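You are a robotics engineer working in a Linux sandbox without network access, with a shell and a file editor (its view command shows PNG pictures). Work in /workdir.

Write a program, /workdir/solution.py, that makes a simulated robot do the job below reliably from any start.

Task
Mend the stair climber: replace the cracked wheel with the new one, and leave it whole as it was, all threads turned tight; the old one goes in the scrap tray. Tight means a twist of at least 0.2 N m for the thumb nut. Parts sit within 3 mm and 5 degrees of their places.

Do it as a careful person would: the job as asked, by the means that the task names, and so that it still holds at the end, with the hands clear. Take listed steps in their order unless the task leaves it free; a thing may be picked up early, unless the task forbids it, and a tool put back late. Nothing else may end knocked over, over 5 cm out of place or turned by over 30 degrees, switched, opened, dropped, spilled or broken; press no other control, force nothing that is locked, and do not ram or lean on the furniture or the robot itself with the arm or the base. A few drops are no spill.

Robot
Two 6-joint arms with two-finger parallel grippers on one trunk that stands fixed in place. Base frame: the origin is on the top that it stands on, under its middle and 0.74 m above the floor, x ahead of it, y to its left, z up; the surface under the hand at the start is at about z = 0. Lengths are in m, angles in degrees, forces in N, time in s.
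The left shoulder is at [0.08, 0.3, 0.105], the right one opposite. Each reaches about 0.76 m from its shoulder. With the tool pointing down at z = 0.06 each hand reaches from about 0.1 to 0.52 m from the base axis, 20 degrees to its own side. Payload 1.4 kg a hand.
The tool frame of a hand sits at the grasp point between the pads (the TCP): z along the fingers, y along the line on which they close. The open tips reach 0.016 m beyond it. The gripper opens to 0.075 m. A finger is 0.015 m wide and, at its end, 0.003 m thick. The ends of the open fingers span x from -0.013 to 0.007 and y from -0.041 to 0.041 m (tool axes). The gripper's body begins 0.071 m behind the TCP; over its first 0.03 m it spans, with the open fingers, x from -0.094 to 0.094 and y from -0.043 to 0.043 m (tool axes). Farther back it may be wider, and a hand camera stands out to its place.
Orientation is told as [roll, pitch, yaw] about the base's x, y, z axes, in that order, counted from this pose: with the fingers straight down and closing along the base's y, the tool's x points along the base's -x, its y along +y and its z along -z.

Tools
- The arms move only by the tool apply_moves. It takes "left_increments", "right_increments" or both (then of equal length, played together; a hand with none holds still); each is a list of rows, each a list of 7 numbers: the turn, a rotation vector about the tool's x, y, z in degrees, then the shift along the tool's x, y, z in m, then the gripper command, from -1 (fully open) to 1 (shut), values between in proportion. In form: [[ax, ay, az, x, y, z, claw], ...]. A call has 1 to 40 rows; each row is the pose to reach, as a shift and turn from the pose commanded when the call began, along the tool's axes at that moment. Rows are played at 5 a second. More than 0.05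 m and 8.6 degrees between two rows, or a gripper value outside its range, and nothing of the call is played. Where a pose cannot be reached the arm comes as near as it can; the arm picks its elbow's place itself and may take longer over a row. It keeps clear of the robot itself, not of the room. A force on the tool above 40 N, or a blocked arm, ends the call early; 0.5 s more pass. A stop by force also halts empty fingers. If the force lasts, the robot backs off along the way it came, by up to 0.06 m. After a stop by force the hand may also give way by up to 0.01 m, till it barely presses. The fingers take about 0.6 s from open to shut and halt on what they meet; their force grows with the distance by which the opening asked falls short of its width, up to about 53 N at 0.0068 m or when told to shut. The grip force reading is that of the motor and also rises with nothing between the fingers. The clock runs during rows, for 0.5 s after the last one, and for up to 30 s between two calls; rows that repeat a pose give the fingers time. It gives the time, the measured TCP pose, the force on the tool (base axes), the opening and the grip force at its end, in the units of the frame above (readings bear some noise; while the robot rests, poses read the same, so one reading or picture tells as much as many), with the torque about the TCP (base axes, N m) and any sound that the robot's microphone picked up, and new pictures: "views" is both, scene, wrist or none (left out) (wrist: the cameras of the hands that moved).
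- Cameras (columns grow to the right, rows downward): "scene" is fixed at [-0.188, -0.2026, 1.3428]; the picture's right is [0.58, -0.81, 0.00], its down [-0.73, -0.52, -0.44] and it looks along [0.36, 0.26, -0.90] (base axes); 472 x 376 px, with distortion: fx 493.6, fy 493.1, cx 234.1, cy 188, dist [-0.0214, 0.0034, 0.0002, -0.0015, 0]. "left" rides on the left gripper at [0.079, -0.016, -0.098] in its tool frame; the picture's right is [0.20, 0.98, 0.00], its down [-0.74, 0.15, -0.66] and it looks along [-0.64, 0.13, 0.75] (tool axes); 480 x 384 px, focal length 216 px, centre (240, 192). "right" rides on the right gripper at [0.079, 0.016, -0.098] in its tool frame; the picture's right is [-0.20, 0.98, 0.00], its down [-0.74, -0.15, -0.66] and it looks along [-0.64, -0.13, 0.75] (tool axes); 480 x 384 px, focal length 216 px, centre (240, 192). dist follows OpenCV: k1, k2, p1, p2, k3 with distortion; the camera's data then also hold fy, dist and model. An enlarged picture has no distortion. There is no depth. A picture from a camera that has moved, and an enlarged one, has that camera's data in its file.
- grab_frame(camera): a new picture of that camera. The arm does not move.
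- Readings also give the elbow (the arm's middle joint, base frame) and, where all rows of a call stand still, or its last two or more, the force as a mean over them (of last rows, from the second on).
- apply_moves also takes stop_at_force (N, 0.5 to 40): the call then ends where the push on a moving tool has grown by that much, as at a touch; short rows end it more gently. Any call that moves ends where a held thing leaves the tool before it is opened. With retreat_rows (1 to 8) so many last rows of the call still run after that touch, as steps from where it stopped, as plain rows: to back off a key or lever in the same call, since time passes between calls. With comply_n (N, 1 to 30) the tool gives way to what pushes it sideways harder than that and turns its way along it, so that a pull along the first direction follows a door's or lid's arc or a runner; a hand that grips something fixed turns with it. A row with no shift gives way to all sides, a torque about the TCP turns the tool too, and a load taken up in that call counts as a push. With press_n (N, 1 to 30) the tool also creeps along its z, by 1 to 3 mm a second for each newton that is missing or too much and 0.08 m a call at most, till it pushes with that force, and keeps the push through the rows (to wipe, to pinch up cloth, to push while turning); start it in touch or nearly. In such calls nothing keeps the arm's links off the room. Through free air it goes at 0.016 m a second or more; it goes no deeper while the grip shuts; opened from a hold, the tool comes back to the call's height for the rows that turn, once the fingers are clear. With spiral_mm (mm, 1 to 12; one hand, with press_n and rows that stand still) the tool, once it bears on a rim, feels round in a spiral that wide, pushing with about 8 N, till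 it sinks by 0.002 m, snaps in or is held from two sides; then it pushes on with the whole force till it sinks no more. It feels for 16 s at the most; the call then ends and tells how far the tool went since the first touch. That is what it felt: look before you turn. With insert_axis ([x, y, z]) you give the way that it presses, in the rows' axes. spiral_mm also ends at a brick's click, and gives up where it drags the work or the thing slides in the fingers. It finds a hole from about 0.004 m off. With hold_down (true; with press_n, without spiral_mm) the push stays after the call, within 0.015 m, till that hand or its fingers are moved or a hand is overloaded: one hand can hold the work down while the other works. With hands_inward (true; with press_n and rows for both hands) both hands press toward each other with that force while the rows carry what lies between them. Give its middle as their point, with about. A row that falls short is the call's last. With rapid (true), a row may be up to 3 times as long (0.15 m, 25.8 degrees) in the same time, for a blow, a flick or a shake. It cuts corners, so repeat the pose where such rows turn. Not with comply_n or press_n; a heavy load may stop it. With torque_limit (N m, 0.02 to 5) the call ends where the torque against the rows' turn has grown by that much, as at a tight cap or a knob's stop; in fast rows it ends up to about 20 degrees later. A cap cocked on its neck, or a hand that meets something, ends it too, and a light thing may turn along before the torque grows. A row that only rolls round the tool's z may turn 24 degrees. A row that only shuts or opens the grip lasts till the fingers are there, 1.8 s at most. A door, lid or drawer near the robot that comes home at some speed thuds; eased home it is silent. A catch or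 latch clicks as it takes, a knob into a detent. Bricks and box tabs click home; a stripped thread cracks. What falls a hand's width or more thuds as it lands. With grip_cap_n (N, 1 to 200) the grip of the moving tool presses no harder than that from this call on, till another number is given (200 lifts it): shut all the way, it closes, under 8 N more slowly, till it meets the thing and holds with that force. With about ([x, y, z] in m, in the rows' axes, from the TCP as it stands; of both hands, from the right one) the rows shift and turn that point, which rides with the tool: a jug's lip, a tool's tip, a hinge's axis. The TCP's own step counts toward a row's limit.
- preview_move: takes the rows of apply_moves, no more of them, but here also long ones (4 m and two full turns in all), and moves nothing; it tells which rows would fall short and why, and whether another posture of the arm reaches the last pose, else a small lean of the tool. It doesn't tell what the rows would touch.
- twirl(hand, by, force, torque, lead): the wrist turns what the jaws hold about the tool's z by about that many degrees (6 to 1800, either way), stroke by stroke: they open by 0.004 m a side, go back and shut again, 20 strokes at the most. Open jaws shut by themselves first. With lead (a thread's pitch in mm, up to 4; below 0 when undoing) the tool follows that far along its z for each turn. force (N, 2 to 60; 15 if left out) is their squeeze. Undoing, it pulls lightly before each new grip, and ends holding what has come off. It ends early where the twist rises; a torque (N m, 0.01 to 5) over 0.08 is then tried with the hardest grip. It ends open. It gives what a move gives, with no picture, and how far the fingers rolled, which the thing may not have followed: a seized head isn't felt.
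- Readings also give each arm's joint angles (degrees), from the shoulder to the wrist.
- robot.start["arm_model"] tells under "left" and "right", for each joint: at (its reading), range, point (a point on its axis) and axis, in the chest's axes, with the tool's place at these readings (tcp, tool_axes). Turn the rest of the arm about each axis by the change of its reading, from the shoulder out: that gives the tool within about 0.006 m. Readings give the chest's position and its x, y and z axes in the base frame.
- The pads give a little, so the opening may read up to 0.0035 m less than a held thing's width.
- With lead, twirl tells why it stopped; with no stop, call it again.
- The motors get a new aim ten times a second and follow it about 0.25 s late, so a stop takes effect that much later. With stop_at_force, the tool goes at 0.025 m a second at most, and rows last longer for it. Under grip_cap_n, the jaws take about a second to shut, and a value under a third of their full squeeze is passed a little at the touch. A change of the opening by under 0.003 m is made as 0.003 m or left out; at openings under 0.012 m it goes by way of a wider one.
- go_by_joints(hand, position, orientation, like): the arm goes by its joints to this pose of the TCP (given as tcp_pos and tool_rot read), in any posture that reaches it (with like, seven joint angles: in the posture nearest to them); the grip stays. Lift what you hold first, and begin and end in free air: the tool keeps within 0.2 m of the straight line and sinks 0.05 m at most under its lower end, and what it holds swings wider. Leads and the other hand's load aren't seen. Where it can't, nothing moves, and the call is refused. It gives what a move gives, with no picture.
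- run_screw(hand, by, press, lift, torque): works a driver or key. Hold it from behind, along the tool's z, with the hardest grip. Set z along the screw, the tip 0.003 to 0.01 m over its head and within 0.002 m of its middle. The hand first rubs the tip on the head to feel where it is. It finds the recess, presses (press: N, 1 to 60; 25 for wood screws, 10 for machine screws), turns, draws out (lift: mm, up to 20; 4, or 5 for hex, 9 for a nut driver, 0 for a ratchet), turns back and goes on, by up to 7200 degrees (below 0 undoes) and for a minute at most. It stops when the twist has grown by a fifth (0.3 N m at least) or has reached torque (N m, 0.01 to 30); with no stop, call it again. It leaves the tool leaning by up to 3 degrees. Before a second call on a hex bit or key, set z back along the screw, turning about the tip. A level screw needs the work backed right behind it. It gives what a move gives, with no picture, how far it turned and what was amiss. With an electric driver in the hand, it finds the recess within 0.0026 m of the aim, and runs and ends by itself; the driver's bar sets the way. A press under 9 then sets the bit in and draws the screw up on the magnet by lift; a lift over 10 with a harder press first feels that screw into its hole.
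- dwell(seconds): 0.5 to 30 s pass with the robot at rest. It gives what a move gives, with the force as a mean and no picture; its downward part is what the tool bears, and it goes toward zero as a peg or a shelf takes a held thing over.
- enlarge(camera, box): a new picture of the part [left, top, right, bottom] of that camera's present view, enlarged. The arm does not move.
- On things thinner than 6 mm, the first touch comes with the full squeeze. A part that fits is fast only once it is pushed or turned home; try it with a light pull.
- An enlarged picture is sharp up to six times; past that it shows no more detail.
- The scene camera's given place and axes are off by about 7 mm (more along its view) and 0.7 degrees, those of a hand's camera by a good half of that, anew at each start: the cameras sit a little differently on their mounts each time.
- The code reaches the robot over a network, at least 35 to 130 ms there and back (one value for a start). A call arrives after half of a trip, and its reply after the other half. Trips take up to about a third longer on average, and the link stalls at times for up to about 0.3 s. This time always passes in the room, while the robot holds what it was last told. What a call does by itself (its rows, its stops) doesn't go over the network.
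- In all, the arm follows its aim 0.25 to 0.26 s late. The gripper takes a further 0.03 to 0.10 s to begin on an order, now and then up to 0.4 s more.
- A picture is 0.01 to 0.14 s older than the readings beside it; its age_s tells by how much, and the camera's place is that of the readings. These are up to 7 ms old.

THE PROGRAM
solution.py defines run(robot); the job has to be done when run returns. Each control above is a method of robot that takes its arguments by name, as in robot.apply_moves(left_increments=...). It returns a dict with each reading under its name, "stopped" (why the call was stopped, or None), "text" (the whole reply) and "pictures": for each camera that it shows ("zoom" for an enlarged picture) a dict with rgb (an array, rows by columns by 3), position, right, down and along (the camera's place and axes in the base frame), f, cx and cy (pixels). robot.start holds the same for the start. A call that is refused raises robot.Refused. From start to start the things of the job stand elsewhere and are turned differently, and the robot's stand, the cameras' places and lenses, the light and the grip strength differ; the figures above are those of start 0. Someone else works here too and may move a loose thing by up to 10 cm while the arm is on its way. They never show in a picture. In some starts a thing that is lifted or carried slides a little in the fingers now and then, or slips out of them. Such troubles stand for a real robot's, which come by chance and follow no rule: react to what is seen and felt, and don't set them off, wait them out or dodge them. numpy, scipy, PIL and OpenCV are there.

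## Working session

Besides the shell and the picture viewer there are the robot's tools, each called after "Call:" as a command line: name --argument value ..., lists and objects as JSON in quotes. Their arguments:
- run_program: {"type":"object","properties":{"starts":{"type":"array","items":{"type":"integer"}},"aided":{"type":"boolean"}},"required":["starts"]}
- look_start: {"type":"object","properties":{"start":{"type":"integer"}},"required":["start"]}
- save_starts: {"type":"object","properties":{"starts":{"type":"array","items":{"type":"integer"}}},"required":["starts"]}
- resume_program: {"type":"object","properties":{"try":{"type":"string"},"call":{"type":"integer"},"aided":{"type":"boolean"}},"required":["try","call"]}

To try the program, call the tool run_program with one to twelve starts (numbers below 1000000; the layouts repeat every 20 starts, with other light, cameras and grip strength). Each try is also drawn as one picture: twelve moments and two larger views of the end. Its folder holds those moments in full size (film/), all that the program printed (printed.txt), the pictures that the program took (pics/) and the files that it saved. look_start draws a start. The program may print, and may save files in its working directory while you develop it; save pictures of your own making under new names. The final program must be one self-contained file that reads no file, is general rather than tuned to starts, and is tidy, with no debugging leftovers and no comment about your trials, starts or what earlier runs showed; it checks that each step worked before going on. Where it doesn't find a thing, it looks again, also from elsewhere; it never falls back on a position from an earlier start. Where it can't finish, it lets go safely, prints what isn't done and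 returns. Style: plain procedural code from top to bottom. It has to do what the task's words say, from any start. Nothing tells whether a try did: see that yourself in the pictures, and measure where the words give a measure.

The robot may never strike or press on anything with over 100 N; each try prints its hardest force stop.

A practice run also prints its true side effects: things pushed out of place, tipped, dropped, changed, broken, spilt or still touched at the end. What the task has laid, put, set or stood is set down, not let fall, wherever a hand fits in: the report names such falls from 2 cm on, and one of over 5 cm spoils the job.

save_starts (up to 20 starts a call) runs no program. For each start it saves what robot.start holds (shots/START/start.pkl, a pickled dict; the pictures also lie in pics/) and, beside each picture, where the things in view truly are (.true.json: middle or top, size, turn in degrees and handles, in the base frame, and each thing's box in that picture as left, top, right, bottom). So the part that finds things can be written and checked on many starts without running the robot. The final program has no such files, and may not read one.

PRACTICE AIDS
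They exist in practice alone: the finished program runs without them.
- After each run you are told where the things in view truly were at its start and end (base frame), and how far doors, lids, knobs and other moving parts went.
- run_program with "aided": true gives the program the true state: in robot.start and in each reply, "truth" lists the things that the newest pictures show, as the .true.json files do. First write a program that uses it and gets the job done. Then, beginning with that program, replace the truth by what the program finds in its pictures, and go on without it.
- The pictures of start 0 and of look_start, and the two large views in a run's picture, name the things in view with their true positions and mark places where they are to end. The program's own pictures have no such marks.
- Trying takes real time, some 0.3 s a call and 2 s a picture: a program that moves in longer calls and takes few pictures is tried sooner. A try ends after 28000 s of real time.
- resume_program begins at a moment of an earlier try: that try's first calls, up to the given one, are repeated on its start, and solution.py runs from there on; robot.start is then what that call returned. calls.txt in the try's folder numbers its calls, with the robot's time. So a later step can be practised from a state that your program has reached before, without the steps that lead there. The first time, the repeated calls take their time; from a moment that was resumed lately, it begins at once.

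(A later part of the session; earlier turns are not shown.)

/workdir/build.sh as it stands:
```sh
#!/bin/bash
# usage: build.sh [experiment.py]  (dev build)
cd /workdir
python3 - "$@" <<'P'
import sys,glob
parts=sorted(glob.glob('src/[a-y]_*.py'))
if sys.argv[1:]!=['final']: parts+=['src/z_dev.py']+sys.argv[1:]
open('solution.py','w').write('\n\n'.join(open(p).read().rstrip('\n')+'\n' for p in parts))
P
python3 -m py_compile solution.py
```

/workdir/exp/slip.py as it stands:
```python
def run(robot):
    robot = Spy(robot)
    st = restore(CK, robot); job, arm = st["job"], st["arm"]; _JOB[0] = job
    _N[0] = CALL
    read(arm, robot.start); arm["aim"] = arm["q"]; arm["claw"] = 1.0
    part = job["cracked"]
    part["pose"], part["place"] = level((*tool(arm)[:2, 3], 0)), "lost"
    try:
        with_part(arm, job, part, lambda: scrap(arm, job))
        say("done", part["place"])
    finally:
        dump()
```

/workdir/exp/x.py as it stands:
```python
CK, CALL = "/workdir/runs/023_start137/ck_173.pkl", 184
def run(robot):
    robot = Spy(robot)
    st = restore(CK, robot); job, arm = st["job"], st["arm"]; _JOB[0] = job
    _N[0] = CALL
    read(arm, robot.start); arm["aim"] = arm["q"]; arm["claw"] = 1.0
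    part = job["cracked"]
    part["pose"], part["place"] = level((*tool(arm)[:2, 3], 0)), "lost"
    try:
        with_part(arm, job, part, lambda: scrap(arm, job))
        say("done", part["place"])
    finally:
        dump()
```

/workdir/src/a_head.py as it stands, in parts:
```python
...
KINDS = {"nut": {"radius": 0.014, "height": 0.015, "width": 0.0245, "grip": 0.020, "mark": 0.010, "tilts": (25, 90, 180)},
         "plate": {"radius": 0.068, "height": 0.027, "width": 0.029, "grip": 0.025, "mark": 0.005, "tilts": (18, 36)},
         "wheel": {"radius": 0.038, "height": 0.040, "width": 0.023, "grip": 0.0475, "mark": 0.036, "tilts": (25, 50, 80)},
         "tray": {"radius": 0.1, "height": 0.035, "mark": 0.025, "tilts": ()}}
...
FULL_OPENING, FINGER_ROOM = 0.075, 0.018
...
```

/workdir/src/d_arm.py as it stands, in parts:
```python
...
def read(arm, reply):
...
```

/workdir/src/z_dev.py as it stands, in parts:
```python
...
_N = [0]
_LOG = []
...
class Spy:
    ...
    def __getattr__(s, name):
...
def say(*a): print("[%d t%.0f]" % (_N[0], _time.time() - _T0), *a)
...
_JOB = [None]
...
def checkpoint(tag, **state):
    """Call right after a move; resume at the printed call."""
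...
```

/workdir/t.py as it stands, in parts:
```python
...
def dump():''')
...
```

View /workdir/runs/025_start137/film.png

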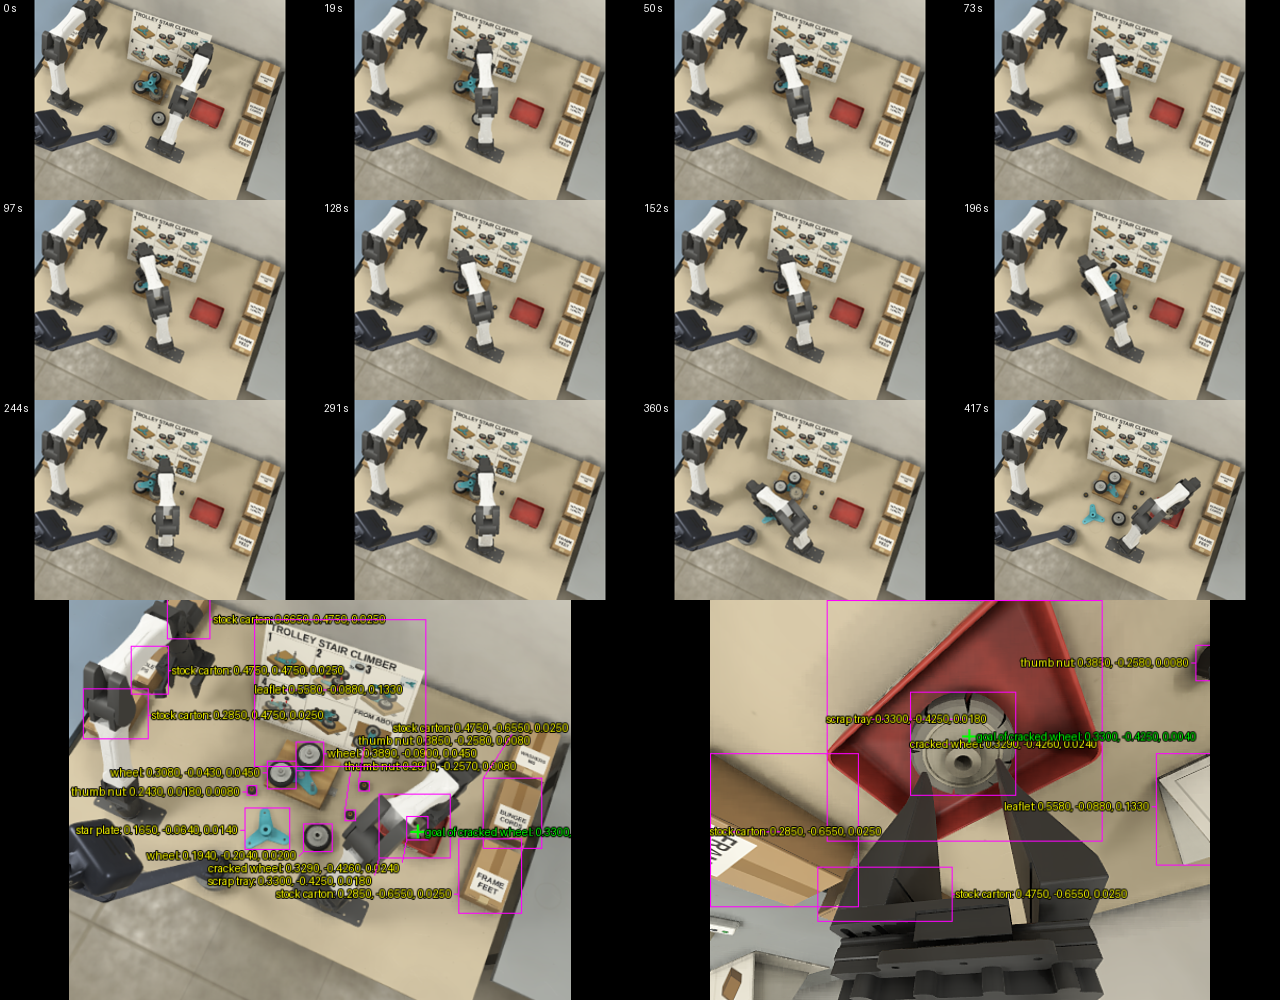

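```bash
cd /workdir; (echo 'CK, CALL = "/workdir/runs/023_start139/ck_165.pkl", 174'; cat exp/slip.py) > exp/x.py; ./build.sh exp/x.py
```

```text
(no output)
```

Call:
resume_program --try "023_start139" --call 174 --aided true

```text
start 139: the program ran to its end; ended at 396 s after 27 calls; force stops 0; side effects: none; picture: runs/026_start139/film.png
truly, at the start (base frame, m): wheel middle [0.252, -0.27, 0.02], turned 122.0 degrees; wheel middle [0.339, -0.09, 0.045], turned -90.0 degrees; wheel middle [0.258, -0.043, 0.045], turned -90.0 degrees; star plate middle [0.298, -0.09, 0.08], turned -90.0 degrees; thumb nut middle [0.339, -0.09, 0.078], turned -90.0 degrees; thumb nut middle [0.258, -0.043, 0.078], turned -90.0 degrees; thumb nut middle [0.258, -0.137, 0.078], turned -90.0 degrees; cracked wheel middle [0.258, -0.137, 0.045], turned -90.0 degrees; leaflet middle [0.52, -0.202, 0.133], turned -88.0 degrees; stock carton middle [0.425, 0.475, 0.025], turned -91.0 degrees; scrap tray middle [0.28, -0.425, 0.018], turned -90.0 degrees; stock carton middle [0.235, 0.475, 0.025], turned -89.0 degrees; stock carton middle [0.615, 0.475, 0.025], turned -89.0 degrees; stock carton middle [0.425, -0.655, 0.025], turned -89.0 degrees; stock carton middle [0.235, -0.655, 0.025], turned -91.0 degrees; stock carton middle [0.615, -0.655, 0.025], turned -91.0 degrees
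truly, at the end (base frame, m): wheel middle [0.252, -0.27, 0.02], turned 122.0 degrees; wheel middle [0.339, -0.09, 0.045], turned -90.0 degrees; wheel middle [0.258, -0.043, 0.045], turned -90.0 degrees; star plate middle [0.155, 0.057, 0.014], turned -57.0 degrees; thumb nut middle [0.144, -0.099, 0.008], turned -3.0 degrees; thumb nut middle [0.323, -0.239, 0.008], turned -98.0 degrees; thumb nut middle [0.175, -0.15, 0.008], turned 43.0 degrees; cracked wheel middle [0.279, -0.425, 0.024], turned -140.0 degrees; scrap tray top [0.28, -0.425, 0.004], turned -90.0 degrees; scrap tray middle [0.28, -0.425, 0.018], turned -90.0 degrees; stock carton middle [0.425, 0.475, 0.025], turned -91.0 degrees; stock carton middle [0.235, -0.655, 0.025], turned -91.0 degrees; stock carton middle [0.235, 0.475, 0.025], turned -89.0 degrees; stock carton middle [0.425, -0.655, 0.025], turned -89.0 degrees; stock carton middle [0.615, 0.475, 0.025], turned -89.0 degrees; leaflet middle [0.52, -0.202, 0.133], turned -88.0 degrees
```

```bash
cd /workdir; cut -c1-260 runs/026_start139/log.txt
```

```text
[174 t580] >> take cracked wheel
[174 t580] >> search cracked wheel
[175 t582]   travel   | tcp [ 262.03 -136.12  145.97] yaw 39.2 lean 0.5 w 0.0 F [1.0, 1.9, -1.0] Mz 0.0 
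[176 t583]       fit 0.74 [ 0.72 -1.84 -0.14] [-0.06  0.17 -0.14]
[176 t583]   align  True off [ 0.15 -0.38  0.05 -1.28 -1.35  0.11] | tcp [ 260.98 -134.49  145.98] yaw 39.3 lean 0.3 w 0.0 F [1.0, 1.9, -1.0] Mz 0.0 
[178 t586]       fallen [ 261.36 -134.35   25.  ] best 0.70 [ 261.8  -134.51   23.88] lean 0 all 0:0.70 0:0.66 7:0.29 18:0.26 8:0.26 7:0.26 level 0.70
[178 t586]   make_out cracked wheel [ 261.83 -134.46   43.88] lean 0 
[179 t592]   travel   | tcp [ 262.64 -134.8    93.4 ] yaw 9.7 lean 0.4 w 41.2 F [-0.8, 0.9, 1.9] Mz -0.02 
[180 t594]       fit 0.71 [ 1.11 -0.18 -0.01] [-0.06  0.33 -0.  ]
[180 t594]   see cracked wheel True | tcp [ 262.64 -134.8    93.4 ] yaw 9.7 lean 0.4 w 41.2 F [-0.8, 0.9, 1.9] Mz -0.02 
[181 t596]   settle   | tcp [ 263.07 -134.16   85.51] yaw 9.7 lean 0.3 w 41.2 F [-0.3, 0.2, 0.7] Mz 0.06 
[182 t597]       fit 0.69 [ 0.03  0.47 -0.09] [-0.03  0.01  0.  ]
[182 t597]   see cracked wheel True | tcp [ 263.07 -134.16   85.51] yaw 9.7 lean 0.3 w 41.2 F [-0.3, 0.2, 0.7] Mz 0.06 
[184 t602]       fit 0.69 [-0.44  0.47  0.03] [ 0.01  0.06 -0.  ]
[184 t602]   see cracked wheel True | tcp [ 261.23 -134.53   72.3 ] yaw 9.3 lean 0.5 w 41.2 F [0.9, 0.4, 5.3] Mz 0.02 
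[184 t602]   straddle cracked wheel True | tcp [ 261.23 -134.53   72.3 ] yaw 9.3 lean 0.5 w 41.2 F [0.9, 0.4, 5.3] Mz 0.02 
[185 t604]   close_on cracked wheel True | tcp [ 261.73 -133.93   72.43] yaw 9.1 lean 0.4 w 22.7 F [1.2, 1.6, 7.0] Mz 0.05 
[187 t609]       fit 0.68 [ 0.22 -0.07  0.07] [ 0.16  0.03 -0.  ]
[187 t609]   see_grasp  True g [-1.29 -0.11 48.56] tilt [-0.2  -0.09] | tcp [ 260.58 -134.67   83.71] yaw 9.1 lean 0.5 w 22.7 F [-0.3, -0.6, -3.9] Mz 0.03 TRUE [('cracked wheel', (0.258, -0.137, 0.056), -102.0, 0)]
[187 t609] >> scrap 
[188 t619]   travel   | tcp [ 286.39 -383.7   105.26] yaw -20.2 lean 0.3 w 22.7 F [0.5, 1.0, 0.8] Mz -0.04 TRUE [('cracked wheel', (0.281, -0.387, 0.078), -132.0, 1)]
[189 t620]       fit 0.33 [ -0.4  -19.76  -2.78] [ 0.   -0.   -1.17]
[189 t620]   see scrap tray False | tcp [ 286.39 -383.7   105.26] yaw -20.2 lean 0.3 w 22.7 F [0.5, 1.0, 0.8] Mz -0.04 
[189 t620] >> search scrap tray
[190 t625]   travel   | tcp [ 286.93 -381.09  147.54] yaw -20.0 lean 0.7 w 22.7 F [-1.9, 0.8, -2.9] Mz -0.02 TRUE [('cracked wheel', (0.282, -0.386, 0.12), -132.0, 1)]
[192 t627]       fallen [ 280.56 -423.5     0.  ] best 1.00 [ 284.31 -420.82   -1.03] lean 1 all 1:1.00 level 1.00
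[192 t627]   make_out scrap tray [ 284.61 -420.82   16.47] lean 1 
[193 t630]   travel   | tcp [ 283.5 -419.8  107.7] yaw -28.6 lean 0.4 w 22.7 F [0.2, -0.8, 0.6] Mz -0.02 TRUE [('cracked wheel', (0.278, -0.424, 0.081), -140.0, 1)]
[194 t631]       fit 1.00 [ 2.24 -1.01 -1.47] [-0.93  0.37 -0.03]
[194 t631]   see scrap tray True | tcp [ 283.5 -419.8  107.7] yaw -28.6 lean 0.4 w 22.7 F [0.2, -0.8, 0.6] Mz -0.02 
[194 t631] >> set_down 
[195 t632]       fit 0.74 [0.05 0.08 0.03] [ 0.13 -0.09  0.  ]
[195 t632]   see_grasp  True g [-1.3  -0.02 48.53] tilt [-0.18 -0.25] | tcp [ 283.5 -419.8  107.7] yaw -28.6 lean 0.4 w 22.7 F [0.2, -0.8, 0.6] Mz -0.02 
[196 t636]   travel   | tcp [ 285.42 -421.83   65.53] yaw -28.7 lean 0.5 w 22.7 F [-0.2, -0.1, 0.0] Mz 0.03 TRUE [('cracked wheel', (0.28, -0.426, 0.038), -140.0, 1)]
[197 t642]   lower  5.93 | tcp [ 284.39 -420.66   50.99] yaw -28.5 lean 0.2 w 22.7 F [0.2, -0.4, 6.2] Mz 0.0 TRUE [('cracked wheel', (0.278, -0.425, 0.024), -140.0, 1)]
[199 t645]   let_go   | tcp [ 284.09 -420.26   51.4 ] yaw -28.6 lean 0.3 w 40.7 F [-0.2, 0.0, -0.4] Mz 0.01 TRUE [('cracked wheel', (0.279, -0.425, 0.024), -140.0, 1)]
[200 t646]       fit 0.77 [-0.09 -0.19 -0.12] [ 0.11  0.52 -0.  ]
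[200 t646]   see cracked wheel True | tcp [ 284.09 -420.26   51.4 ] yaw -28.6 lean 0.3 w 40.7 F [-0.2, 0.0, -0.4] Mz 0.01 
[201 t648] done tray
```

```bash
cd /workdir; cat > exp/drop.py <<'E'
# practice only: open the fingers in mid-carry to exercise the recovery
_DROP = {"rows": None, "left": 4, "rng": None}
_P = {"nut": 0.2, "plate": 0.55, "wheel": 0.55}
_hold0 = hold
def hold(arm, part):
    rng = _DROP["rng"]
    first = not part.get("dropped") == part["place"] and not _DROP.get("last") is part
    _DROP["rows"] = int(rng.integers(10, 45)) if first and _DROP["left"] and rng.random() < _P[part["kind"]] else None
    if first: _DROP["last"] = None
    return _hold0(arm, part)
class Dropper(Spy):
    def apply_moves(s, **k):
        arm = next((a for a in _JOB[0]["arms"] if a["held"]), None) if _JOB[0] else None
        call = Spy.__getattr__(s, "apply_moves")
        if arm is None or _DROP["rows"] is None: return call(**k)
        key = arm["side"] + "_increments"; rows = k[key]
        if _DROP["rows"] >= len(rows) or rows[-1][6] < 0.9:
            _DROP["rows"] -= len(rows); _DROP["rows"] = max(_DROP["rows"], 0); return call(**k)
        n = _DROP["rows"]; claw = 1 - 2 * (KINDS[arm["held"]["kind"]]["width"] + 0.012) / FULL_OPENING
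        rows = [list(r) for r in rows[:min(n + 3, 40)]]
        for r in rows[n:]: r[6] = claw
        call(**dict(k, **{key: rows}))
        r = call(**{key: [[0, 0, 0, 0, 0, 0, claw]] * 3})
        r = call(**{key: [[0, 0, 0, 0, 0, 0, 1.0]] * 5})
        _DROP["rows"] = None; _DROP["left"] -= 1; _DROP["last"] = arm["held"]
        say("INJECTED DROP", arm["held"]["name"], r[arm["side"] + "_tcp_pos"], r[arm["side"] + "_width"])
        r = dict(r); r["stopped"] = "drop" if r[arm["side"] + "_width"] < 0.012 else None
        if not r["stopped"]: r["text"] += " out of reach"
        read(arm, r); arm["aim"] = arm["q"]
        return r
_run, _make_job = run, make_job
def make_job(robot):
    _JOB[0] = _make_job(robot); return _JOB[0]
_with_part = with_part
def with_part(arm, job, part, step):
    if _LOG[-1][0] == "apply_moves": checkpoint("%d" % _N[0], job=job, arm=arm)
    _DROP["last"] = None
    return _with_part(arm, job, part, step)
_search0 = search
def search(arm, job, part):
    if _LOG[-1][0] == "apply_moves": checkpoint("s%d" % _N[0], job=job, arm=arm, part=part)
    return _search0(arm, job, part)
def run(robot):
    _DROP["rng"] = np.random.default_rng(int(abs(np.sum(robot.start["left_tcp_pos"]) * 1e4 + np.sum(robot.start["pictures"]["scene"]["position"]) * 1e6)))
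    try: _run(Dropper(robot))
    finally: dump()
E
./build.sh exp/drop.py; echo ok
```

```text
ok
```

Call:
run_program --starts '[153,142,145,147,150,154,155,156,157,159,140,151]' --aided true

```text
start 153: the program ran to its end; ended at 1094 s after 577 calls; force stops 0; side effects: none; picture: runs/027_start153/film.png
truly, at the start (base frame, m): wheel middle [0.396, -0.007, 0.02], turned -1.0 degrees; wheel middle [0.268, 0.07, 0.045], turned -45.0 degrees; wheel middle [0.178, 0.046, 0.045], turned -45.0 degrees; star plate middle [0.239, 0.041, 0.08], turned -45.0 degrees; thumb nut middle [0.268, 0.07, 0.078], turned -45.0 degrees; thumb nut middle [0.178, 0.046, 0.078], turned -45.0 degrees; thumb nut middle [0.244, -0.02, 0.078], turned -45.0 degrees; cracked wheel middle [0.244, -0.02, 0.045], turned -45.0 degrees; scrap tray top [0.463, -0.209, 0.004], turned -45.0 degrees; scrap tray middle [0.463, -0.209, 0.018], turned -45.0 degrees; stock carton middle [0.594, -0.403, 0.025], turned -46.0 degrees; stock carton middle [0.064, 0.665, 0.025], turned -44.0 degrees; stock carton middle [0.728, -0.269, 0.025], turned -44.0 degrees; stock carton middle [-0.071, 0.53, 0.025], turned -46.0 degrees; leaflet middle [0.481, 0.177, 0.133], turned -50.0 degrees
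truly, at the end (base frame, m): wheel middle [0.244, -0.021, 0.045], turned -169.0 degrees; wheel middle [0.268, 0.07, 0.045], turned -45.0 degrees; wheel middle [0.178, 0.046, 0.045], turned -45.0 degrees; star plate middle [0.24, 0.041, 0.08], turned -45.0 degrees; thumb nut middle [0.142, -0.054, 0.008], turned -30.0 degrees; thumb nut middle [0.227, -0.1, 0.008], turned -42.0 degrees; thumb nut middle [0.287, -0.098, 0.008], turned -26.0 degrees; cracked wheel middle [0.36, -0.1, 0.02], turned 52.0 degrees; scrap tray top [0.463, -0.209, 0.004], turned -45.0 degrees; scrap tray middle [0.463, -0.209, 0.018], turned -45.0 degrees; stock carton middle [0.594, -0.403, 0.025], turned -46.0 degrees; stock carton middle [0.064, 0.665, 0.025], turned -44.0 degrees; stock carton middle [0.728, -0.269, 0.025], turned -44.0 degrees; stock carton middle [-0.071, 0.53, 0.025], turned -46.0 degrees; leaflet middle [0.481, 0.177, 0.133], turned -50.0 degrees
   [50 apply_moves] left joints allow a turn about the tool's z of: [30.0, -220.0] | stopped in row 5 (left hand): the held thing left the tool; the commanded pose is now the measured one
Stopped: a nut doesn't catch its thread
Not done: the cracked wheel isn't in the tray; not all nuts are tight

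start 142: the program ran to its end; ended at 1059 s after 582 calls; force stops 0; side effects: none; picture: runs/027_start142/film.png
truly, at the start (base frame, m): wheel middle [0.256, -0.244, 0.02], turned -130.0 degrees; wheel middle [0.389, -0.09, 0.045], turned -90.0 degrees; wheel middle [0.308, -0.043, 0.045], turned -90.0 degrees; star plate middle [0.348, -0.09, 0.08], turned -90.0 degrees; thumb nut middle [0.389, -0.09, 0.078], turned -90.0 degrees; thumb nut middle [0.308, -0.043, 0.078], turned -90.0 degrees; thumb nut middle [0.308, -0.137, 0.078], turned -90.0 degrees; cracked wheel middle [0.308, -0.137, 0.045], turned -90.0 degrees; scrap tray top [0.33, -0.425, 0.004], turned -90.0 degrees; scrap tray middle [0.33, -0.425, 0.018], turned -90.0 degrees; stock carton middle [0.475, 0.475, 0.025], turned -91.0 degrees; stock carton middle [0.285, 0.475, 0.025], turned -89.0 degrees; leaflet middle [0.611, -0.163, 0.133], turned -94.0 degrees; stock carton middle [0.665, 0.475, 0.025], turned -89.0 degrees; stock carton middle [0.475, -0.655, 0.025], turned -89.0 degrees; stock carton middle [0.285, -0.655, 0.025], turned -91.0 degrees
truly, at the end (base frame, m): wheel middle [0.308, -0.137, 0.045], turned -117.0 degrees; wheel middle [0.389, -0.09, 0.045], turned -90.0 degrees; wheel middle [0.308, -0.043, 0.045], turned -90.0 degrees; star plate middle [0.348, -0.09, 0.079], turned -90.0 degrees; thumb nut middle [0.389, -0.09, 0.078], turned 0.0 degrees; thumb nut middle [0.308, -0.043, 0.078], turned 17.0 degrees; thumb nut middle [0.308, -0.137, 0.078], turned 27.0 degrees; cracked wheel middle [0.332, -0.425, 0.024], turned 74.0 degrees; scrap tray top [0.33, -0.425, 0.004], turned -90.0 degrees; scrap tray middle [0.33, -0.425,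 0.018], turned -90.0 degrees; stock carton middle [0.475, 0.475, 0.025], turned -91.0 degrees; stock carton middle [0.285, 0.475, 0.025], turned -89.0 degrees; leaflet middle [0.611, -0.163, 0.133], turned -94.0 degrees; stock carton middle [0.665, 0.475, 0.025], turned -89.0 degrees; stock carton middle [0.475, -0.655, 0.025], turned -89.0 degrees; stock carton middle [0.285, -0.655, 0.025], turned -91.0 degrees
The stair climber is mended.

start 145: the program ran to its end; ended at 853 s after 521 calls; force stops 0; side effects: none; picture: runs/027_start145/film.png
truly, at the start (base frame, m): wheel middle [0.266, -0.243, 0.02], turned -114.0 degrees; wheel middle [0.389, -0.09, 0.045], turned -90.0 degrees; wheel middle [0.308, -0.043, 0.045], turned -90.0 degrees; star plate middle [0.348, -0.09, 0.08], turned -90.0 degrees; thumb nut middle [0.389, -0.09, 0.078], turned -90.0 degrees; thumb nut middle [0.308, -0.043, 0.078], turned -90.0 degrees; thumb nut middle [0.308, -0.137, 0.078], turned -90.0 degrees; cracked wheel middle [0.308, -0.137, 0.045], turned -90.0 degrees; scrap tray top [0.33, -0.425, 0.004], turned -90.0 degrees; scrap tray middle [0.33, -0.425, 0.018], turned -90.0 degrees; stock carton middle [0.475, 0.475, 0.025], turned -91.0 degrees; stock carton middle [0.285, 0.475, 0.025], turned -89.0 degrees; stock carton middle [0.665, 0.475, 0.025], turned -89.0 degrees; leaflet middle [0.587, 0.004, 0.133], turned -83.0 degrees; stock carton middle [0.475, -0.655, 0.025], turned -89.0 degrees; stock carton middle [0.285, -0.655, 0.025], turned -91.0 degrees
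truly, at the end (base frame, m): wheel middle [0.308, -0.137, 0.045], turned -93.0 degrees; wheel middle [0.389, -0.09, 0.045], turned -90.0 degrees; wheel middle [0.308, -0.043, 0.045], turned -90.0 degrees; star plate middle [0.348, -0.09, 0.08], turned -90.0 degrees; thumb nut middle [0.39, -0.033, 0.033], turned -113.0 degrees; thumb nut middle [0.374, -0.265, 0.008], turned -109.0 degrees; thumb nut middle [0.221, -0.162, 0.008], turned 7.0 degrees; cracked wheel middle [0.329, -0.425, 0.024], turned 54.0 degrees; scrap tray top [0.33, -0.426, 0.004], turned -90.0 degrees; scrap tray middle [0.33, -0.426, 0.018], turned -90.0 degrees; stock carton middle [0.475, 0.475, 0.025], turned -91.0 degrees; stock carton middle [0.285, 0.475, 0.025], turned -89.0 degrees; stock carton middle [0.665, 0.475, 0.025], turned -89.0 degrees; leaflet middle [0.587, 0.004, 0.133], turned -83.0 degrees; stock carton middle [0.475, -0.655, 0.025], turned -89.0 degrees; stock carton middle [0.285, -0.655, 0.025], turned -91.0 degrees
   [239 apply_moves] right joints allow a turn about the tool's z of: [120.0, -120.0] | stopped in row 18 (right hand): the held thing left the tool; the commanded pose is now the measured one
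Stopped: the nut can't be found within reach
Not done: not all nuts are tight

start 147: the program ran to its end; ended at 993 s after 522 calls; force stops 0; side effects: none; picture: runs/027_start147/film.png
truly, at the start (base frame, m): wheel middle [0.346, -0.249, 0.02], turned -6.0 degrees; wheel middle [0.339, -0.09, 0.045], turned -90.0 degrees; wheel middle [0.258, -0.043, 0.045], turned -90.0 degrees; star plate middle [0.298, -0.09, 0.08], turned -90.0 degrees; thumb nut middle [0.339, -0.09, 0.078], turned -90.0 degrees; thumb nut middle [0.258, -0.043, 0.078], turned -90.0 degrees; thumb nut middle [0.258, -0.137, 0.078], turned -90.0 degrees; cracked wheel middle [0.258, -0.137, 0.045], turned -90.0 degrees; scrap tray top [0.28, -0.425, 0.004], turned -90.0 degrees; stock carton middle [0.425, 0.475, 0.025], turned -91.0 degrees; scrap tray middle [0.28, -0.425, 0.018], turned -90.0 degrees; stock carton middle [0.235, 0.475, 0.025], turned -89.0 degrees; stock carton middle [0.615, 0.475, 0.025], turned -89.0 degrees; leaflet middle [0.581, 0.001, 0.133], turned -94.0 degrees; stock carton middle [0.425, -0.655, 0.025], turned -89.0 degrees; stock carton middle [0.235, -0.655, 0.025], turned -91.0 degrees
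truly, at the end (base frame, m): wheel middle [0.258, -0.137, 0.045], turned 27.0 degrees; wheel middle [0.339, -0.09, 0.045], turned -90.0 degrees; wheel middle [0.258, -0.043, 0.045], turned -90.0 degrees; star plate middle [0.298, -0.091, 0.079], turned -90.0 degrees; thumb nut middle [0.339, -0.09, 0.078], turned 22.0 degrees; thumb nut middle [0.258, -0.043, 0.078], turned 16.0 degrees; thumb nut middle [0.258, -0.137, 0.078], turned 32.0 degrees; cracked wheel middle [0.279, -0.423, 0.024], turned -166.0 degrees; scrap tray top [0.28, -0.425, 0.004], turned -90.0 degrees; stock carton middle [0.425, 0.475, 0.025], turned -91.0 degrees; scrap tray middle [0.28, -0.425, 0.018], turned -90.0 degrees; stock carton middle [0.235, 0.475, 0.025], turned -89.0 degrees; stock carton middle [0.615, 0.475, 0.025], turned -89.0 degrees; leaflet middle [0.581, 0.001, 0.133], turned -94.0 degrees; stock carton middle [0.425, -0.655, 0.025], turned -89.0 degrees; stock carton middle [0.235, -0.655, 0.025], turned -91.0 degrees
The stair climber is mended.

start 150: the program ran to its end; ended at 961 s after 523 calls; force stops 0; side effects: none; picture: runs/027_start150/film.png
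truly, at the start (base frame, m): wheel middle [0.285, -0.25, 0.02], turned -53.0 degrees; wheel middle [0.389, -0.09, 0.045], turned -90.0 degrees; wheel middle [0.308, -0.043, 0.045], turned -90.0 degrees; star plate middle [0.348, -0.09, 0.08], turned -90.0 degrees; thumb nut middle [0.389, -0.09, 0.078], turned -90.0 degrees; thumb nut middle [0.308, -0.043, 0.078], turned -90.0 degrees; thumb nut middle [0.308, -0.137, 0.078], turned -90.0 degrees; cracked wheel middle [0.308, -0.137, 0.045], turned -90.0 degrees; scrap tray top [0.33, -0.425, 0.004], turned -90.0 degrees; scrap tray middle [0.33, -0.425, 0.018], turned -90.0 degrees; stock carton middle [0.475, 0.475, 0.025], turned -91.0 degrees; stock carton middle [0.285, 0.475, 0.025], turned -89.0 degrees; leaflet middle [0.595, 0.033, 0.133], turned -103.0 degrees; stock carton middle [0.665, 0.475, 0.025], turned -89.0 degrees; stock carton middle [0.475, -0.655, 0.025], turned -89.0 degrees; stock carton middle [0.285, -0.655, 0.025], turned -91.0 degrees
truly, at the end (base frame, m): wheel middle [0.308, -0.136, 0.045], turned -38.0 degrees; wheel middle [0.389, -0.09, 0.045], turned -90.0 degrees; wheel middle [0.308, -0.043, 0.045], turned -90.0 degrees; star plate middle [0.348, -0.09, 0.079], turned -90.0 degrees; thumb nut middle [0.389, -0.09, 0.078], turned 12.0 degrees; thumb nut middle [0.308, -0.043, 0.078], turned 18.0 degrees; thumb nut middle [0.308, -0.137, 0.078], turned 116.0 degrees; cracked wheel middle [0.33, -0.426, 0.024], turned -148.0 degrees; scrap tray top [0.33, -0.425, 0.004], turned -90.0 degrees; scrap tray middle [0.33, -0.425, 0.018], turned -90.0 degrees; stock carton middle [0.475, 0.475, 0.025], turned -91.0 degrees; stock carton middle [0.285, 0.475, 0.025], turned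 -89.0 degrees; leaflet middle [0.595, 0.033, 0.133], turned -103.0 degrees; stock carton middle [0.665, 0.475, 0.025], turned -89.0 degrees; stock carton middle [0.475, -0.655, 0.025], turned -89.0 degrees; stock carton middle [0.285, -0.655, 0.025], turned -91.0 degrees
   [243 apply_moves] right joints allow a turn about the tool's z of: [120.0, -120.0] | stopped in row 7 (right hand): the held thing left the tool; the commanded pose is now the measured one
The stair climber is mended.

start 154: the program ran to its end; ended at 459 s after 246 calls; force stops 0; side effects: none; picture: runs/027_start154/film.png
truly, at the start (base frame, m): wheel middle [0.32, -0.262, 0.02], turned -116.0 degrees; wheel middle [0.389, -0.09, 0.045], turned -90.0 degrees; wheel middle [0.308, -0.043, 0.045], turned -90.0 degrees; star plate middle [0.348, -0.09, 0.08], turned -90.0 degrees; thumb nut middle [0.389, -0.09, 0.078], turned -90.0 degrees; thumb nut middle [0.308, -0.043, 0.078], turned -90.0 degrees; thumb nut middle [0.308, -0.137, 0.078], turned -90.0 degrees; cracked wheel middle [0.308, -0.137, 0.045], turned -90.0 degrees; scrap tray top [0.33, -0.425, 0.004], turned -90.0 degrees; scrap tray middle [0.33, -0.425, 0.018], turned -90.0 degrees; stock carton middle [0.475, 0.475, 0.025], turned -91.0 degrees; stock carton middle [0.285, 0.475, 0.025], turned -89.0 degrees; leaflet middle [0.561, -0.071, 0.133], turned -89.0 degrees; stock carton middle [0.665, 0.475, 0.025], turned -89.0 degrees; stock carton middle [0.475, -0.655, 0.025], turned -89.0 degrees; stock carton middle [0.285, -0.655, 0.025], turned -91.0 degrees
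truly, at the end (base frame, m): wheel middle [0.327, -0.268, 0.02], turned -124.0 degrees; wheel middle [0.389, -0.09, 0.045], turned -90.0 degrees; wheel middle [0.308, -0.043, 0.045], turned -90.0 degrees; star plate middle [0.348, -0.09, 0.08], turned -90.0 degrees; thumb nut middle [0.229, 0.022, 0.008], turned -43.0 degrees; thumb nut middle [0.284, -0.212, 0.008], turned -17.0 degrees; thumb nut middle [0.308, -0.137, 0.078], turned -90.0 degrees; cracked wheel middle [0.308, -0.137, 0.045], turned -90.0 degrees; scrap tray top [0.33, -0.425, 0.004], turned -90.0 degrees; scrap tray middle [0.33, -0.425, 0.018], turned -90.0 degrees; stock carton middle [0.475, 0.475, 0.025], turned -91.0 degrees; stock carton middle [0.285, 0.475, 0.025], turned -89.0 degrees; leaflet middle [0.561, -0.071, 0.133], turned -89.0 degrees; stock carton middle [0.665, 0.475, 0.025], turned -89.0 degrees; stock carton middle [0.475, -0.655, 0.025], turned -89.0 degrees; stock carton middle [0.285, -0.655, 0.025], turned -91.0 degrees
Stopped: the nut can't be gripped
Not done: the cracked wheel isn't in the tray; the new wheel isn't on; not all nuts are tight

start 155: the program ran to its end; ended at 960 s after 520 calls; force stops 0; side effects: none; picture: runs/027_start155/film.png
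truly, at the start (base frame, m): wheel middle [0.127, -0.159, 0.02], turned -58.0 degrees; wheel middle [0.389, -0.09, 0.045], turned -90.0 degrees; wheel middle [0.308, -0.043, 0.045], turned -90.0 degrees; star plate middle [0.348, -0.09, 0.08], turned -90.0 degrees; thumb nut middle [0.389, -0.09, 0.078], turned -90.0 degrees; thumb nut middle [0.308, -0.043, 0.078], turned -90.0 degrees; thumb nut middle [0.308, -0.137, 0.078], turned -90.0 degrees; cracked wheel middle [0.308, -0.137, 0.045], turned -90.0 degrees; scrap tray top [0.33, -0.425, 0.004], turned -90.0 degrees; scrap tray middle [0.33, -0.425, 0.018], turned -90.0 degrees; stock carton middle [0.475, 0.475, 0.025], turned -91.0 degrees; stock carton middle [0.285, 0.475, 0.025], turned -89.0 degrees; leaflet middle [0.629, -0.105, 0.133], turned -87.0 degrees; stock carton middle [0.665, 0.475, 0.025], turned -89.0 degrees; stock carton middle [0.475, -0.655, 0.025], turned -89.0 degrees; stock carton middle [0.285, -0.655, 0.025], turned -91.0 degrees
truly, at the end (base frame, m): wheel middle [0.308, -0.137, 0.045], turned -89.0 degrees; wheel middle [0.389, -0.09, 0.045], turned -90.0 degrees; wheel middle [0.308, -0.043, 0.045], turned -90.0 degrees; star plate middle [0.348, -0.09, 0.079], turned -90.0 degrees; thumb nut middle [0.389, -0.09, 0.078], turned -65.0 degrees; thumb nut middle [0.308, -0.043, 0.078], turned 83.0 degrees; thumb nut middle [0.308, -0.137, 0.078], turned 29.0 degrees; cracked wheel middle [0.327, -0.425, 0.024], turned -146.0 degrees; scrap tray top [0.33, -0.425, 0.004], turned -90.0 degrees; scrap tray middle [0.33, -0.425, 0.018], turned -90.0 degrees; stock carton middle [0.475, 0.475, 0.025], turned -91.0 degrees; stock carton middle [0.285, 0.475, 0.025], turned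 -89.0 degrees; leaflet middle [0.629, -0.105, 0.133], turned -87.0 degrees; stock carton middle [0.665, 0.475, 0.025], turned -89.0 degrees; stock carton middle [0.475, -0.655, 0.025], turned -89.0 degrees; stock carton middle [0.285, -0.655, 0.025], turned -91.0 degrees
The stair climber is mended.

start 156: the program ran to its end; ended at 1067 s after 581 calls; force stops 0; side effects: none; picture: runs/027_start156/film.png
truly, at the start (base frame, m): wheel middle [0.374, -0.309, 0.02], turned -108.0 degrees; wheel middle [0.389, -0.14, 0.045], turned -90.0 degrees; wheel middle [0.308, -0.093, 0.045], turned -90.0 degrees; star plate middle [0.348, -0.14, 0.08], turned -90.0 degrees; thumb nut middle [0.389, -0.14, 0.078], turned -90.0 degrees; thumb nut middle [0.308, -0.093, 0.078], turned -90.0 degrees; cracked wheel middle [0.308, -0.187, 0.045], turned -90.0 degrees; scrap tray top [0.33, -0.475, 0.004], turned -90.0 degrees; stock carton middle [0.475, 0.425, 0.025], turned -91.0 degrees; stock carton middle [0.285, 0.425, 0.025], turned -89.0 degrees; scrap tray middle [0.33, -0.475, 0.018], turned -90.0 degrees; leaflet middle [0.638, -0.174, 0.133], turned -88.0 degrees; stock carton middle [0.665, 0.425, 0.025], turned -89.0 degrees; stock carton middle [0.475, -0.705, 0.025], turned -89.0 degrees; stock carton middle [0.285, -0.705, 0.025], turned -91.0 degrees
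truly, at the end (base frame, m): wheel middle [0.308, -0.187, 0.045], turned -93.0 degrees; wheel middle [0.389, -0.14, 0.045], turned -90.0 degrees; wheel middle [0.308, -0.093, 0.045], turned -90.0 degrees; star plate middle [0.348, -0.14, 0.079], turned -90.0 degrees; thumb nut middle [0.389, -0.14, 0.078], turned 16.0 degrees; thumb nut middle [0.308, -0.093, 0.078], turned 29.0 degrees; thumb nut middle [0.308, -0.187, 0.078], turned 34.0 degrees; cracked wheel middle [0.328, -0.473, 0.024], turned -145.0 degrees; scrap tray top [0.33, -0.475, 0.004], turned -90.0 degrees; stock carton middle [0.475, 0.425, 0.025], turned -91.0 degrees; stock carton middle [0.285, 0.425, 0.025], turned -89.0 degrees; scrap tray middle [0.33, -0.475, 0.018], turned -90.0 degrees; leaflet middle [0.638, -0.174, 0.133], turned -88.0 degrees; stock carton middle [0.665, 0.425, 0.025], turned -89.0 degrees; stock carton middle [0.475, -0.705, 0.025], turned -89.0 degrees; stock carton middle [0.285, -0.705, 0.025], turned -91.0 degrees
The stair climber is mended.

start 157: the program ran to its end; ended at 426 s after 352 calls; force stops 0; side effects: none; picture: runs/027_start157/film.png
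truly, at the start (base frame, m): wheel middle [0.194, -0.204, 0.02], turned 72.0 degrees; wheel middle [0.389, -0.09, 0.045], turned -90.0 degrees; wheel middle [0.308, -0.043, 0.045], turned -90.0 degrees; star plate middle [0.348, -0.09, 0.08], turned -90.0 degrees; thumb nut middle [0.389, -0.09, 0.078], turned -90.0 degrees; thumb nut middle [0.308, -0.043, 0.078], turned -90.0 degrees; thumb nut middle [0.308, -0.137, 0.078], turned -90.0 degrees; cracked wheel middle [0.308, -0.137, 0.045], turned -90.0 degrees; scrap tray top [0.33, -0.425, 0.004], turned -90.0 degrees; scrap tray middle [0.33, -0.425, 0.018], turned -90.0 degrees; stock carton middle [0.475, 0.475, 0.025], turned -91.0 degrees; stock carton middle [0.285, 0.475, 0.025], turned -89.0 degrees; leaflet middle [0.558, -0.088, 0.133], turned -87.0 degrees; stock carton middle [0.665, 0.475, 0.025], turned -89.0 degrees; stock carton middle [0.475, -0.655, 0.025], turned -89.0 degrees; stock carton middle [0.285, -0.655, 0.025], turned -91.0 degrees
truly, at the end (base frame, m): wheel middle [0.194, -0.204, 0.02], turned 72.0 degrees; wheel middle [0.389, -0.09, 0.045], turned -90.0 degrees; wheel middle [0.308, -0.043, 0.045], turned -90.0 degrees; star plate middle [0.348, -0.09, 0.08], turned -90.0 degrees; thumb nut middle [0.213, -0.112, 0.008], turned -34.0 degrees; thumb nut middle [0.308, -0.137, 0.078], turned -90.0 degrees; cracked wheel middle [0.308, -0.137, 0.045], turned -90.0 degrees; scrap tray top [0.33, -0.425, 0.004], turned -90.0 degrees; scrap tray middle [0.33, -0.425, 0.018], turned -90.0 degrees; stock carton middle [0.475, 0.475, 0.025], turned -91.0 degrees; stock carton middle [0.285, 0.475, 0.025], turned -89.0 degrees; leaflet middle [0.558, -0.088, 0.133], turned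 -87.0 degrees; stock carton middle [0.665, 0.475, 0.025], turned -89.0 degrees; stock carton middle [0.475, -0.655, 0.025], turned -89.0 degrees; stock carton middle [0.285, -0.655, 0.025], turned -91.0 degrees
Stopped: the nut can't be found within reach
Not done: the cracked wheel isn't in the tray; the new wheel isn't on; not all nuts are tight

start 159: the program ran to its end; ended at 996 s after 540 calls; force stops 0; side effects: none; picture: runs/027_start159/film.png
truly, at the start (base frame, m): wheel middle [0.252, -0.27, 0.02], turned 122.0 degrees; wheel middle [0.339, -0.09, 0.045], turned -90.0 degrees; wheel middle [0.258, -0.043, 0.045], turned -90.0 degrees; star plate middle [0.298, -0.09, 0.08], turned -90.0 degrees; thumb nut middle [0.339, -0.09, 0.078], turned -90.0 degrees; thumb nut middle [0.258, -0.043, 0.078], turned -90.0 degrees; thumb nut middle [0.258, -0.137, 0.078], turned -90.0 degrees; cracked wheel middle [0.258, -0.137, 0.045], turned -90.0 degrees; scrap tray top [0.28, -0.425, 0.004], turned -90.0 degrees; leaflet middle [0.52, -0.202, 0.133], turned -88.0 degrees; stock carton middle [0.425, 0.475, 0.025], turned -91.0 degrees; scrap tray middle [0.28, -0.425, 0.018], turned -90.0 degrees; stock carton middle [0.235, 0.475, 0.025], turned -89.0 degrees; stock carton middle [0.615, 0.475, 0.025], turned -89.0 degrees; stock carton middle [0.425, -0.655, 0.025], turned -89.0 degrees; stock carton middle [0.235, -0.655, 0.025], turned -91.0 degrees
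truly, at the end (base frame, m): wheel middle [0.258, -0.137, 0.045], turned 152.0 degrees; wheel middle [0.339, -0.09, 0.045], turned -90.0 degrees; wheel middle [0.258, -0.043, 0.045], turned -90.0 degrees; star plate middle [0.298, -0.09, 0.079], turned -90.0 degrees; thumb nut middle [0.339, -0.09, 0.078], turned -15.0 degrees; thumb nut middle [0.258, -0.043, 0.078], turned 126.0 degrees; thumb nut middle [0.258, -0.137, 0.078], turned 0.0 degrees; cracked wheel middle [0.278, -0.424, 0.024], turned -158.0 degrees; scrap tray top [0.28, -0.425, 0.004], turned -90.0 degrees; leaflet middle [0.52, -0.202, 0.133], turned -88.0 degrees; stock carton middle [0.425, 0.475, 0.025], turned -91.0 degrees; scrap tray middle [0.28, -0.425, 0.018], turned -90.0 degrees; stock carton middle [0.235, 0.475, 0.025], turned -89.0 degrees; stock carton middle [0.615, 0.475, 0.025], turned -89.0 degrees; stock carton middle [0.425, -0.655, 0.025], turned -89.0 degrees; stock carton middle [0.235, -0.655, 0.025], turned -91.0 degrees
The stair climber is mended.

start 140: the program ran to its end; ended at 1117 s after 605 calls; force stops 0; side effects: none; picture: runs/027_start140/film.png
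truly, at the start (base frame, m): wheel middle [0.15, 0.097, 0.02], turned 31.0 degrees; wheel middle [0.389, 0.21, 0.045], turned -90.0 degrees; wheel middle [0.308, 0.257, 0.045], turned -90.0 degrees; star plate middle [0.348, 0.21, 0.08], turned -90.0 degrees; thumb nut middle [0.389, 0.21, 0.078], turned -90.0 degrees; thumb nut middle [0.308, 0.257, 0.078], turned -90.0 degrees; thumb nut middle [0.308, 0.163, 0.078], turned -90.0 degrees; cracked wheel middle [0.308, 0.163, 0.045], turned -90.0 degrees; scrap tray top [0.33, -0.125, 0.004], turned -90.0 degrees; stock carton middle [0.475, -0.355, 0.025], turned -89.0 degrees; stock carton middle [0.285, -0.355, 0.025], turned -91.0 degrees; scrap tray middle [0.33, -0.125, 0.018], turned -90.0 degrees; stock carton middle [0.665, -0.355, 0.025], turned -91.0 degrees; leaflet middle [0.645, 0.123, 0.133], turned -91.0 degrees
truly, at the end (base frame, m): wheel middle [0.308, 0.163, 0.045], turned 44.0 degrees; wheel middle [0.389, 0.21, 0.045], turned -90.0 degrees; wheel middle [0.308, 0.257, 0.045], turned -90.0 degrees; star plate middle [0.348, 0.21, 0.079], turned -90.0 degrees; thumb nut middle [0.389, 0.21, 0.078], turned 28.0 degrees; thumb nut middle [0.308, 0.257, 0.078], turned -9.0 degrees; thumb nut middle [0.308, 0.163, 0.078], turned 33.0 degrees; cracked wheel middle [0.331, -0.128, 0.024], turned 156.0 degrees; scrap tray top [0.33, -0.125, 0.004], turned -90.0 degrees; stock carton middle [0.475, -0.355, 0.025], turned -89.0 degrees; stock carton middle [0.285, -0.355, 0.025], turned -91.0 degrees; scrap tray middle [0.33, -0.125, 0.018], turned -90.0 degrees; stock carton middle [0.665, -0.355, 0.025], turned -91.0 degrees; leaflet middle [0.645, 0.123, 0.133], turned -91.0 degrees
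   [332 apply_moves] left joints allow a turn about the tool's z of: [120.0, -120.0] | stopped in row 12 (left hand): the held thing left the tool; the commanded pose is now the measured one
The stair climber is mended.

start 151: the program ran to its end; ended at 1034 s after 561 calls; force stops 0; side effects: none; picture: runs/027_start151/film.png
truly, at the start (base frame, m): wheel middle [0.399, -0.298, 0.02], turned 66.0 degrees; wheel middle [0.389, -0.14, 0.045], turned -90.0 degrees; wheel middle [0.308, -0.093, 0.045], turned -90.0 degrees; star plate middle [0.348, -0.14, 0.08], turned -90.0 degrees; thumb nut middle [0.389, -0.14, 0.078], turned -90.0 degrees; thumb nut middle [0.308, -0.093, 0.078], turned -90.0 degrees; thumb nut middle [0.308, -0.187, 0.078], turned -90.0 degrees; cracked wheel middle [0.308, -0.187, 0.045], turned -90.0 degrees; scrap tray top [0.33, -0.475, 0.004], turned -90.0 degrees; stock carton middle [0.475, 0.425, 0.025], turned -91.0 degrees; stock carton middle [0.285, 0.425, 0.025], turned -89.0 degrees; scrap tray middle [0.33, -0.475, 0.018], turned -90.0 degrees; stock carton middle [0.665, 0.425, 0.025], turned -89.0 degrees; leaflet middle [0.633, -0.059, 0.133], turned -86.0 degrees; stock carton middle [0.475, -0.705, 0.025], turned -89.0 degrees; stock carton middle [0.285, -0.705, 0.025], turned -91.0 degrees
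truly, at the end (base frame, m): wheel middle [0.308, -0.187, 0.045], turned 73.0 degrees; wheel middle [0.389, -0.14, 0.045], turned -90.0 degrees; wheel middle [0.308, -0.093, 0.045], turned -91.0 degrees; star plate middle [0.348, -0.14, 0.079], turned -90.0 degrees; thumb nut middle [0.389, -0.14, 0.078], turned 20.0 degrees; thumb nut middle [0.308, -0.093, 0.078], turned 27.0 degrees; thumb nut middle [0.308, -0.187, 0.078], turned 59.0 degrees; cracked wheel middle [0.328, -0.476, 0.024], turned -143.0 degrees; scrap tray top [0.33, -0.475, 0.004], turned -90.0 degrees; stock carton middle [0.475, 0.425, 0.025], turned -91.0 degrees; stock carton middle [0.285, 0.425, 0.025], turned -89.0 degrees; scrap tray middle [0.33, -0.475, 0.018], turned -90.0 degrees; stock carton middle [0.665, 0.425, 0.025], turned -89.0 degrees; leaflet middle [0.633, -0.059, 0.133], turned -86.0 degrees; stock carton middle [0.475, -0.705, 0.025], turned -89.0 degrees; stock carton middle [0.285, -0.705, 0.025], turned -91.0 degrees
The stair climber is mended.
```

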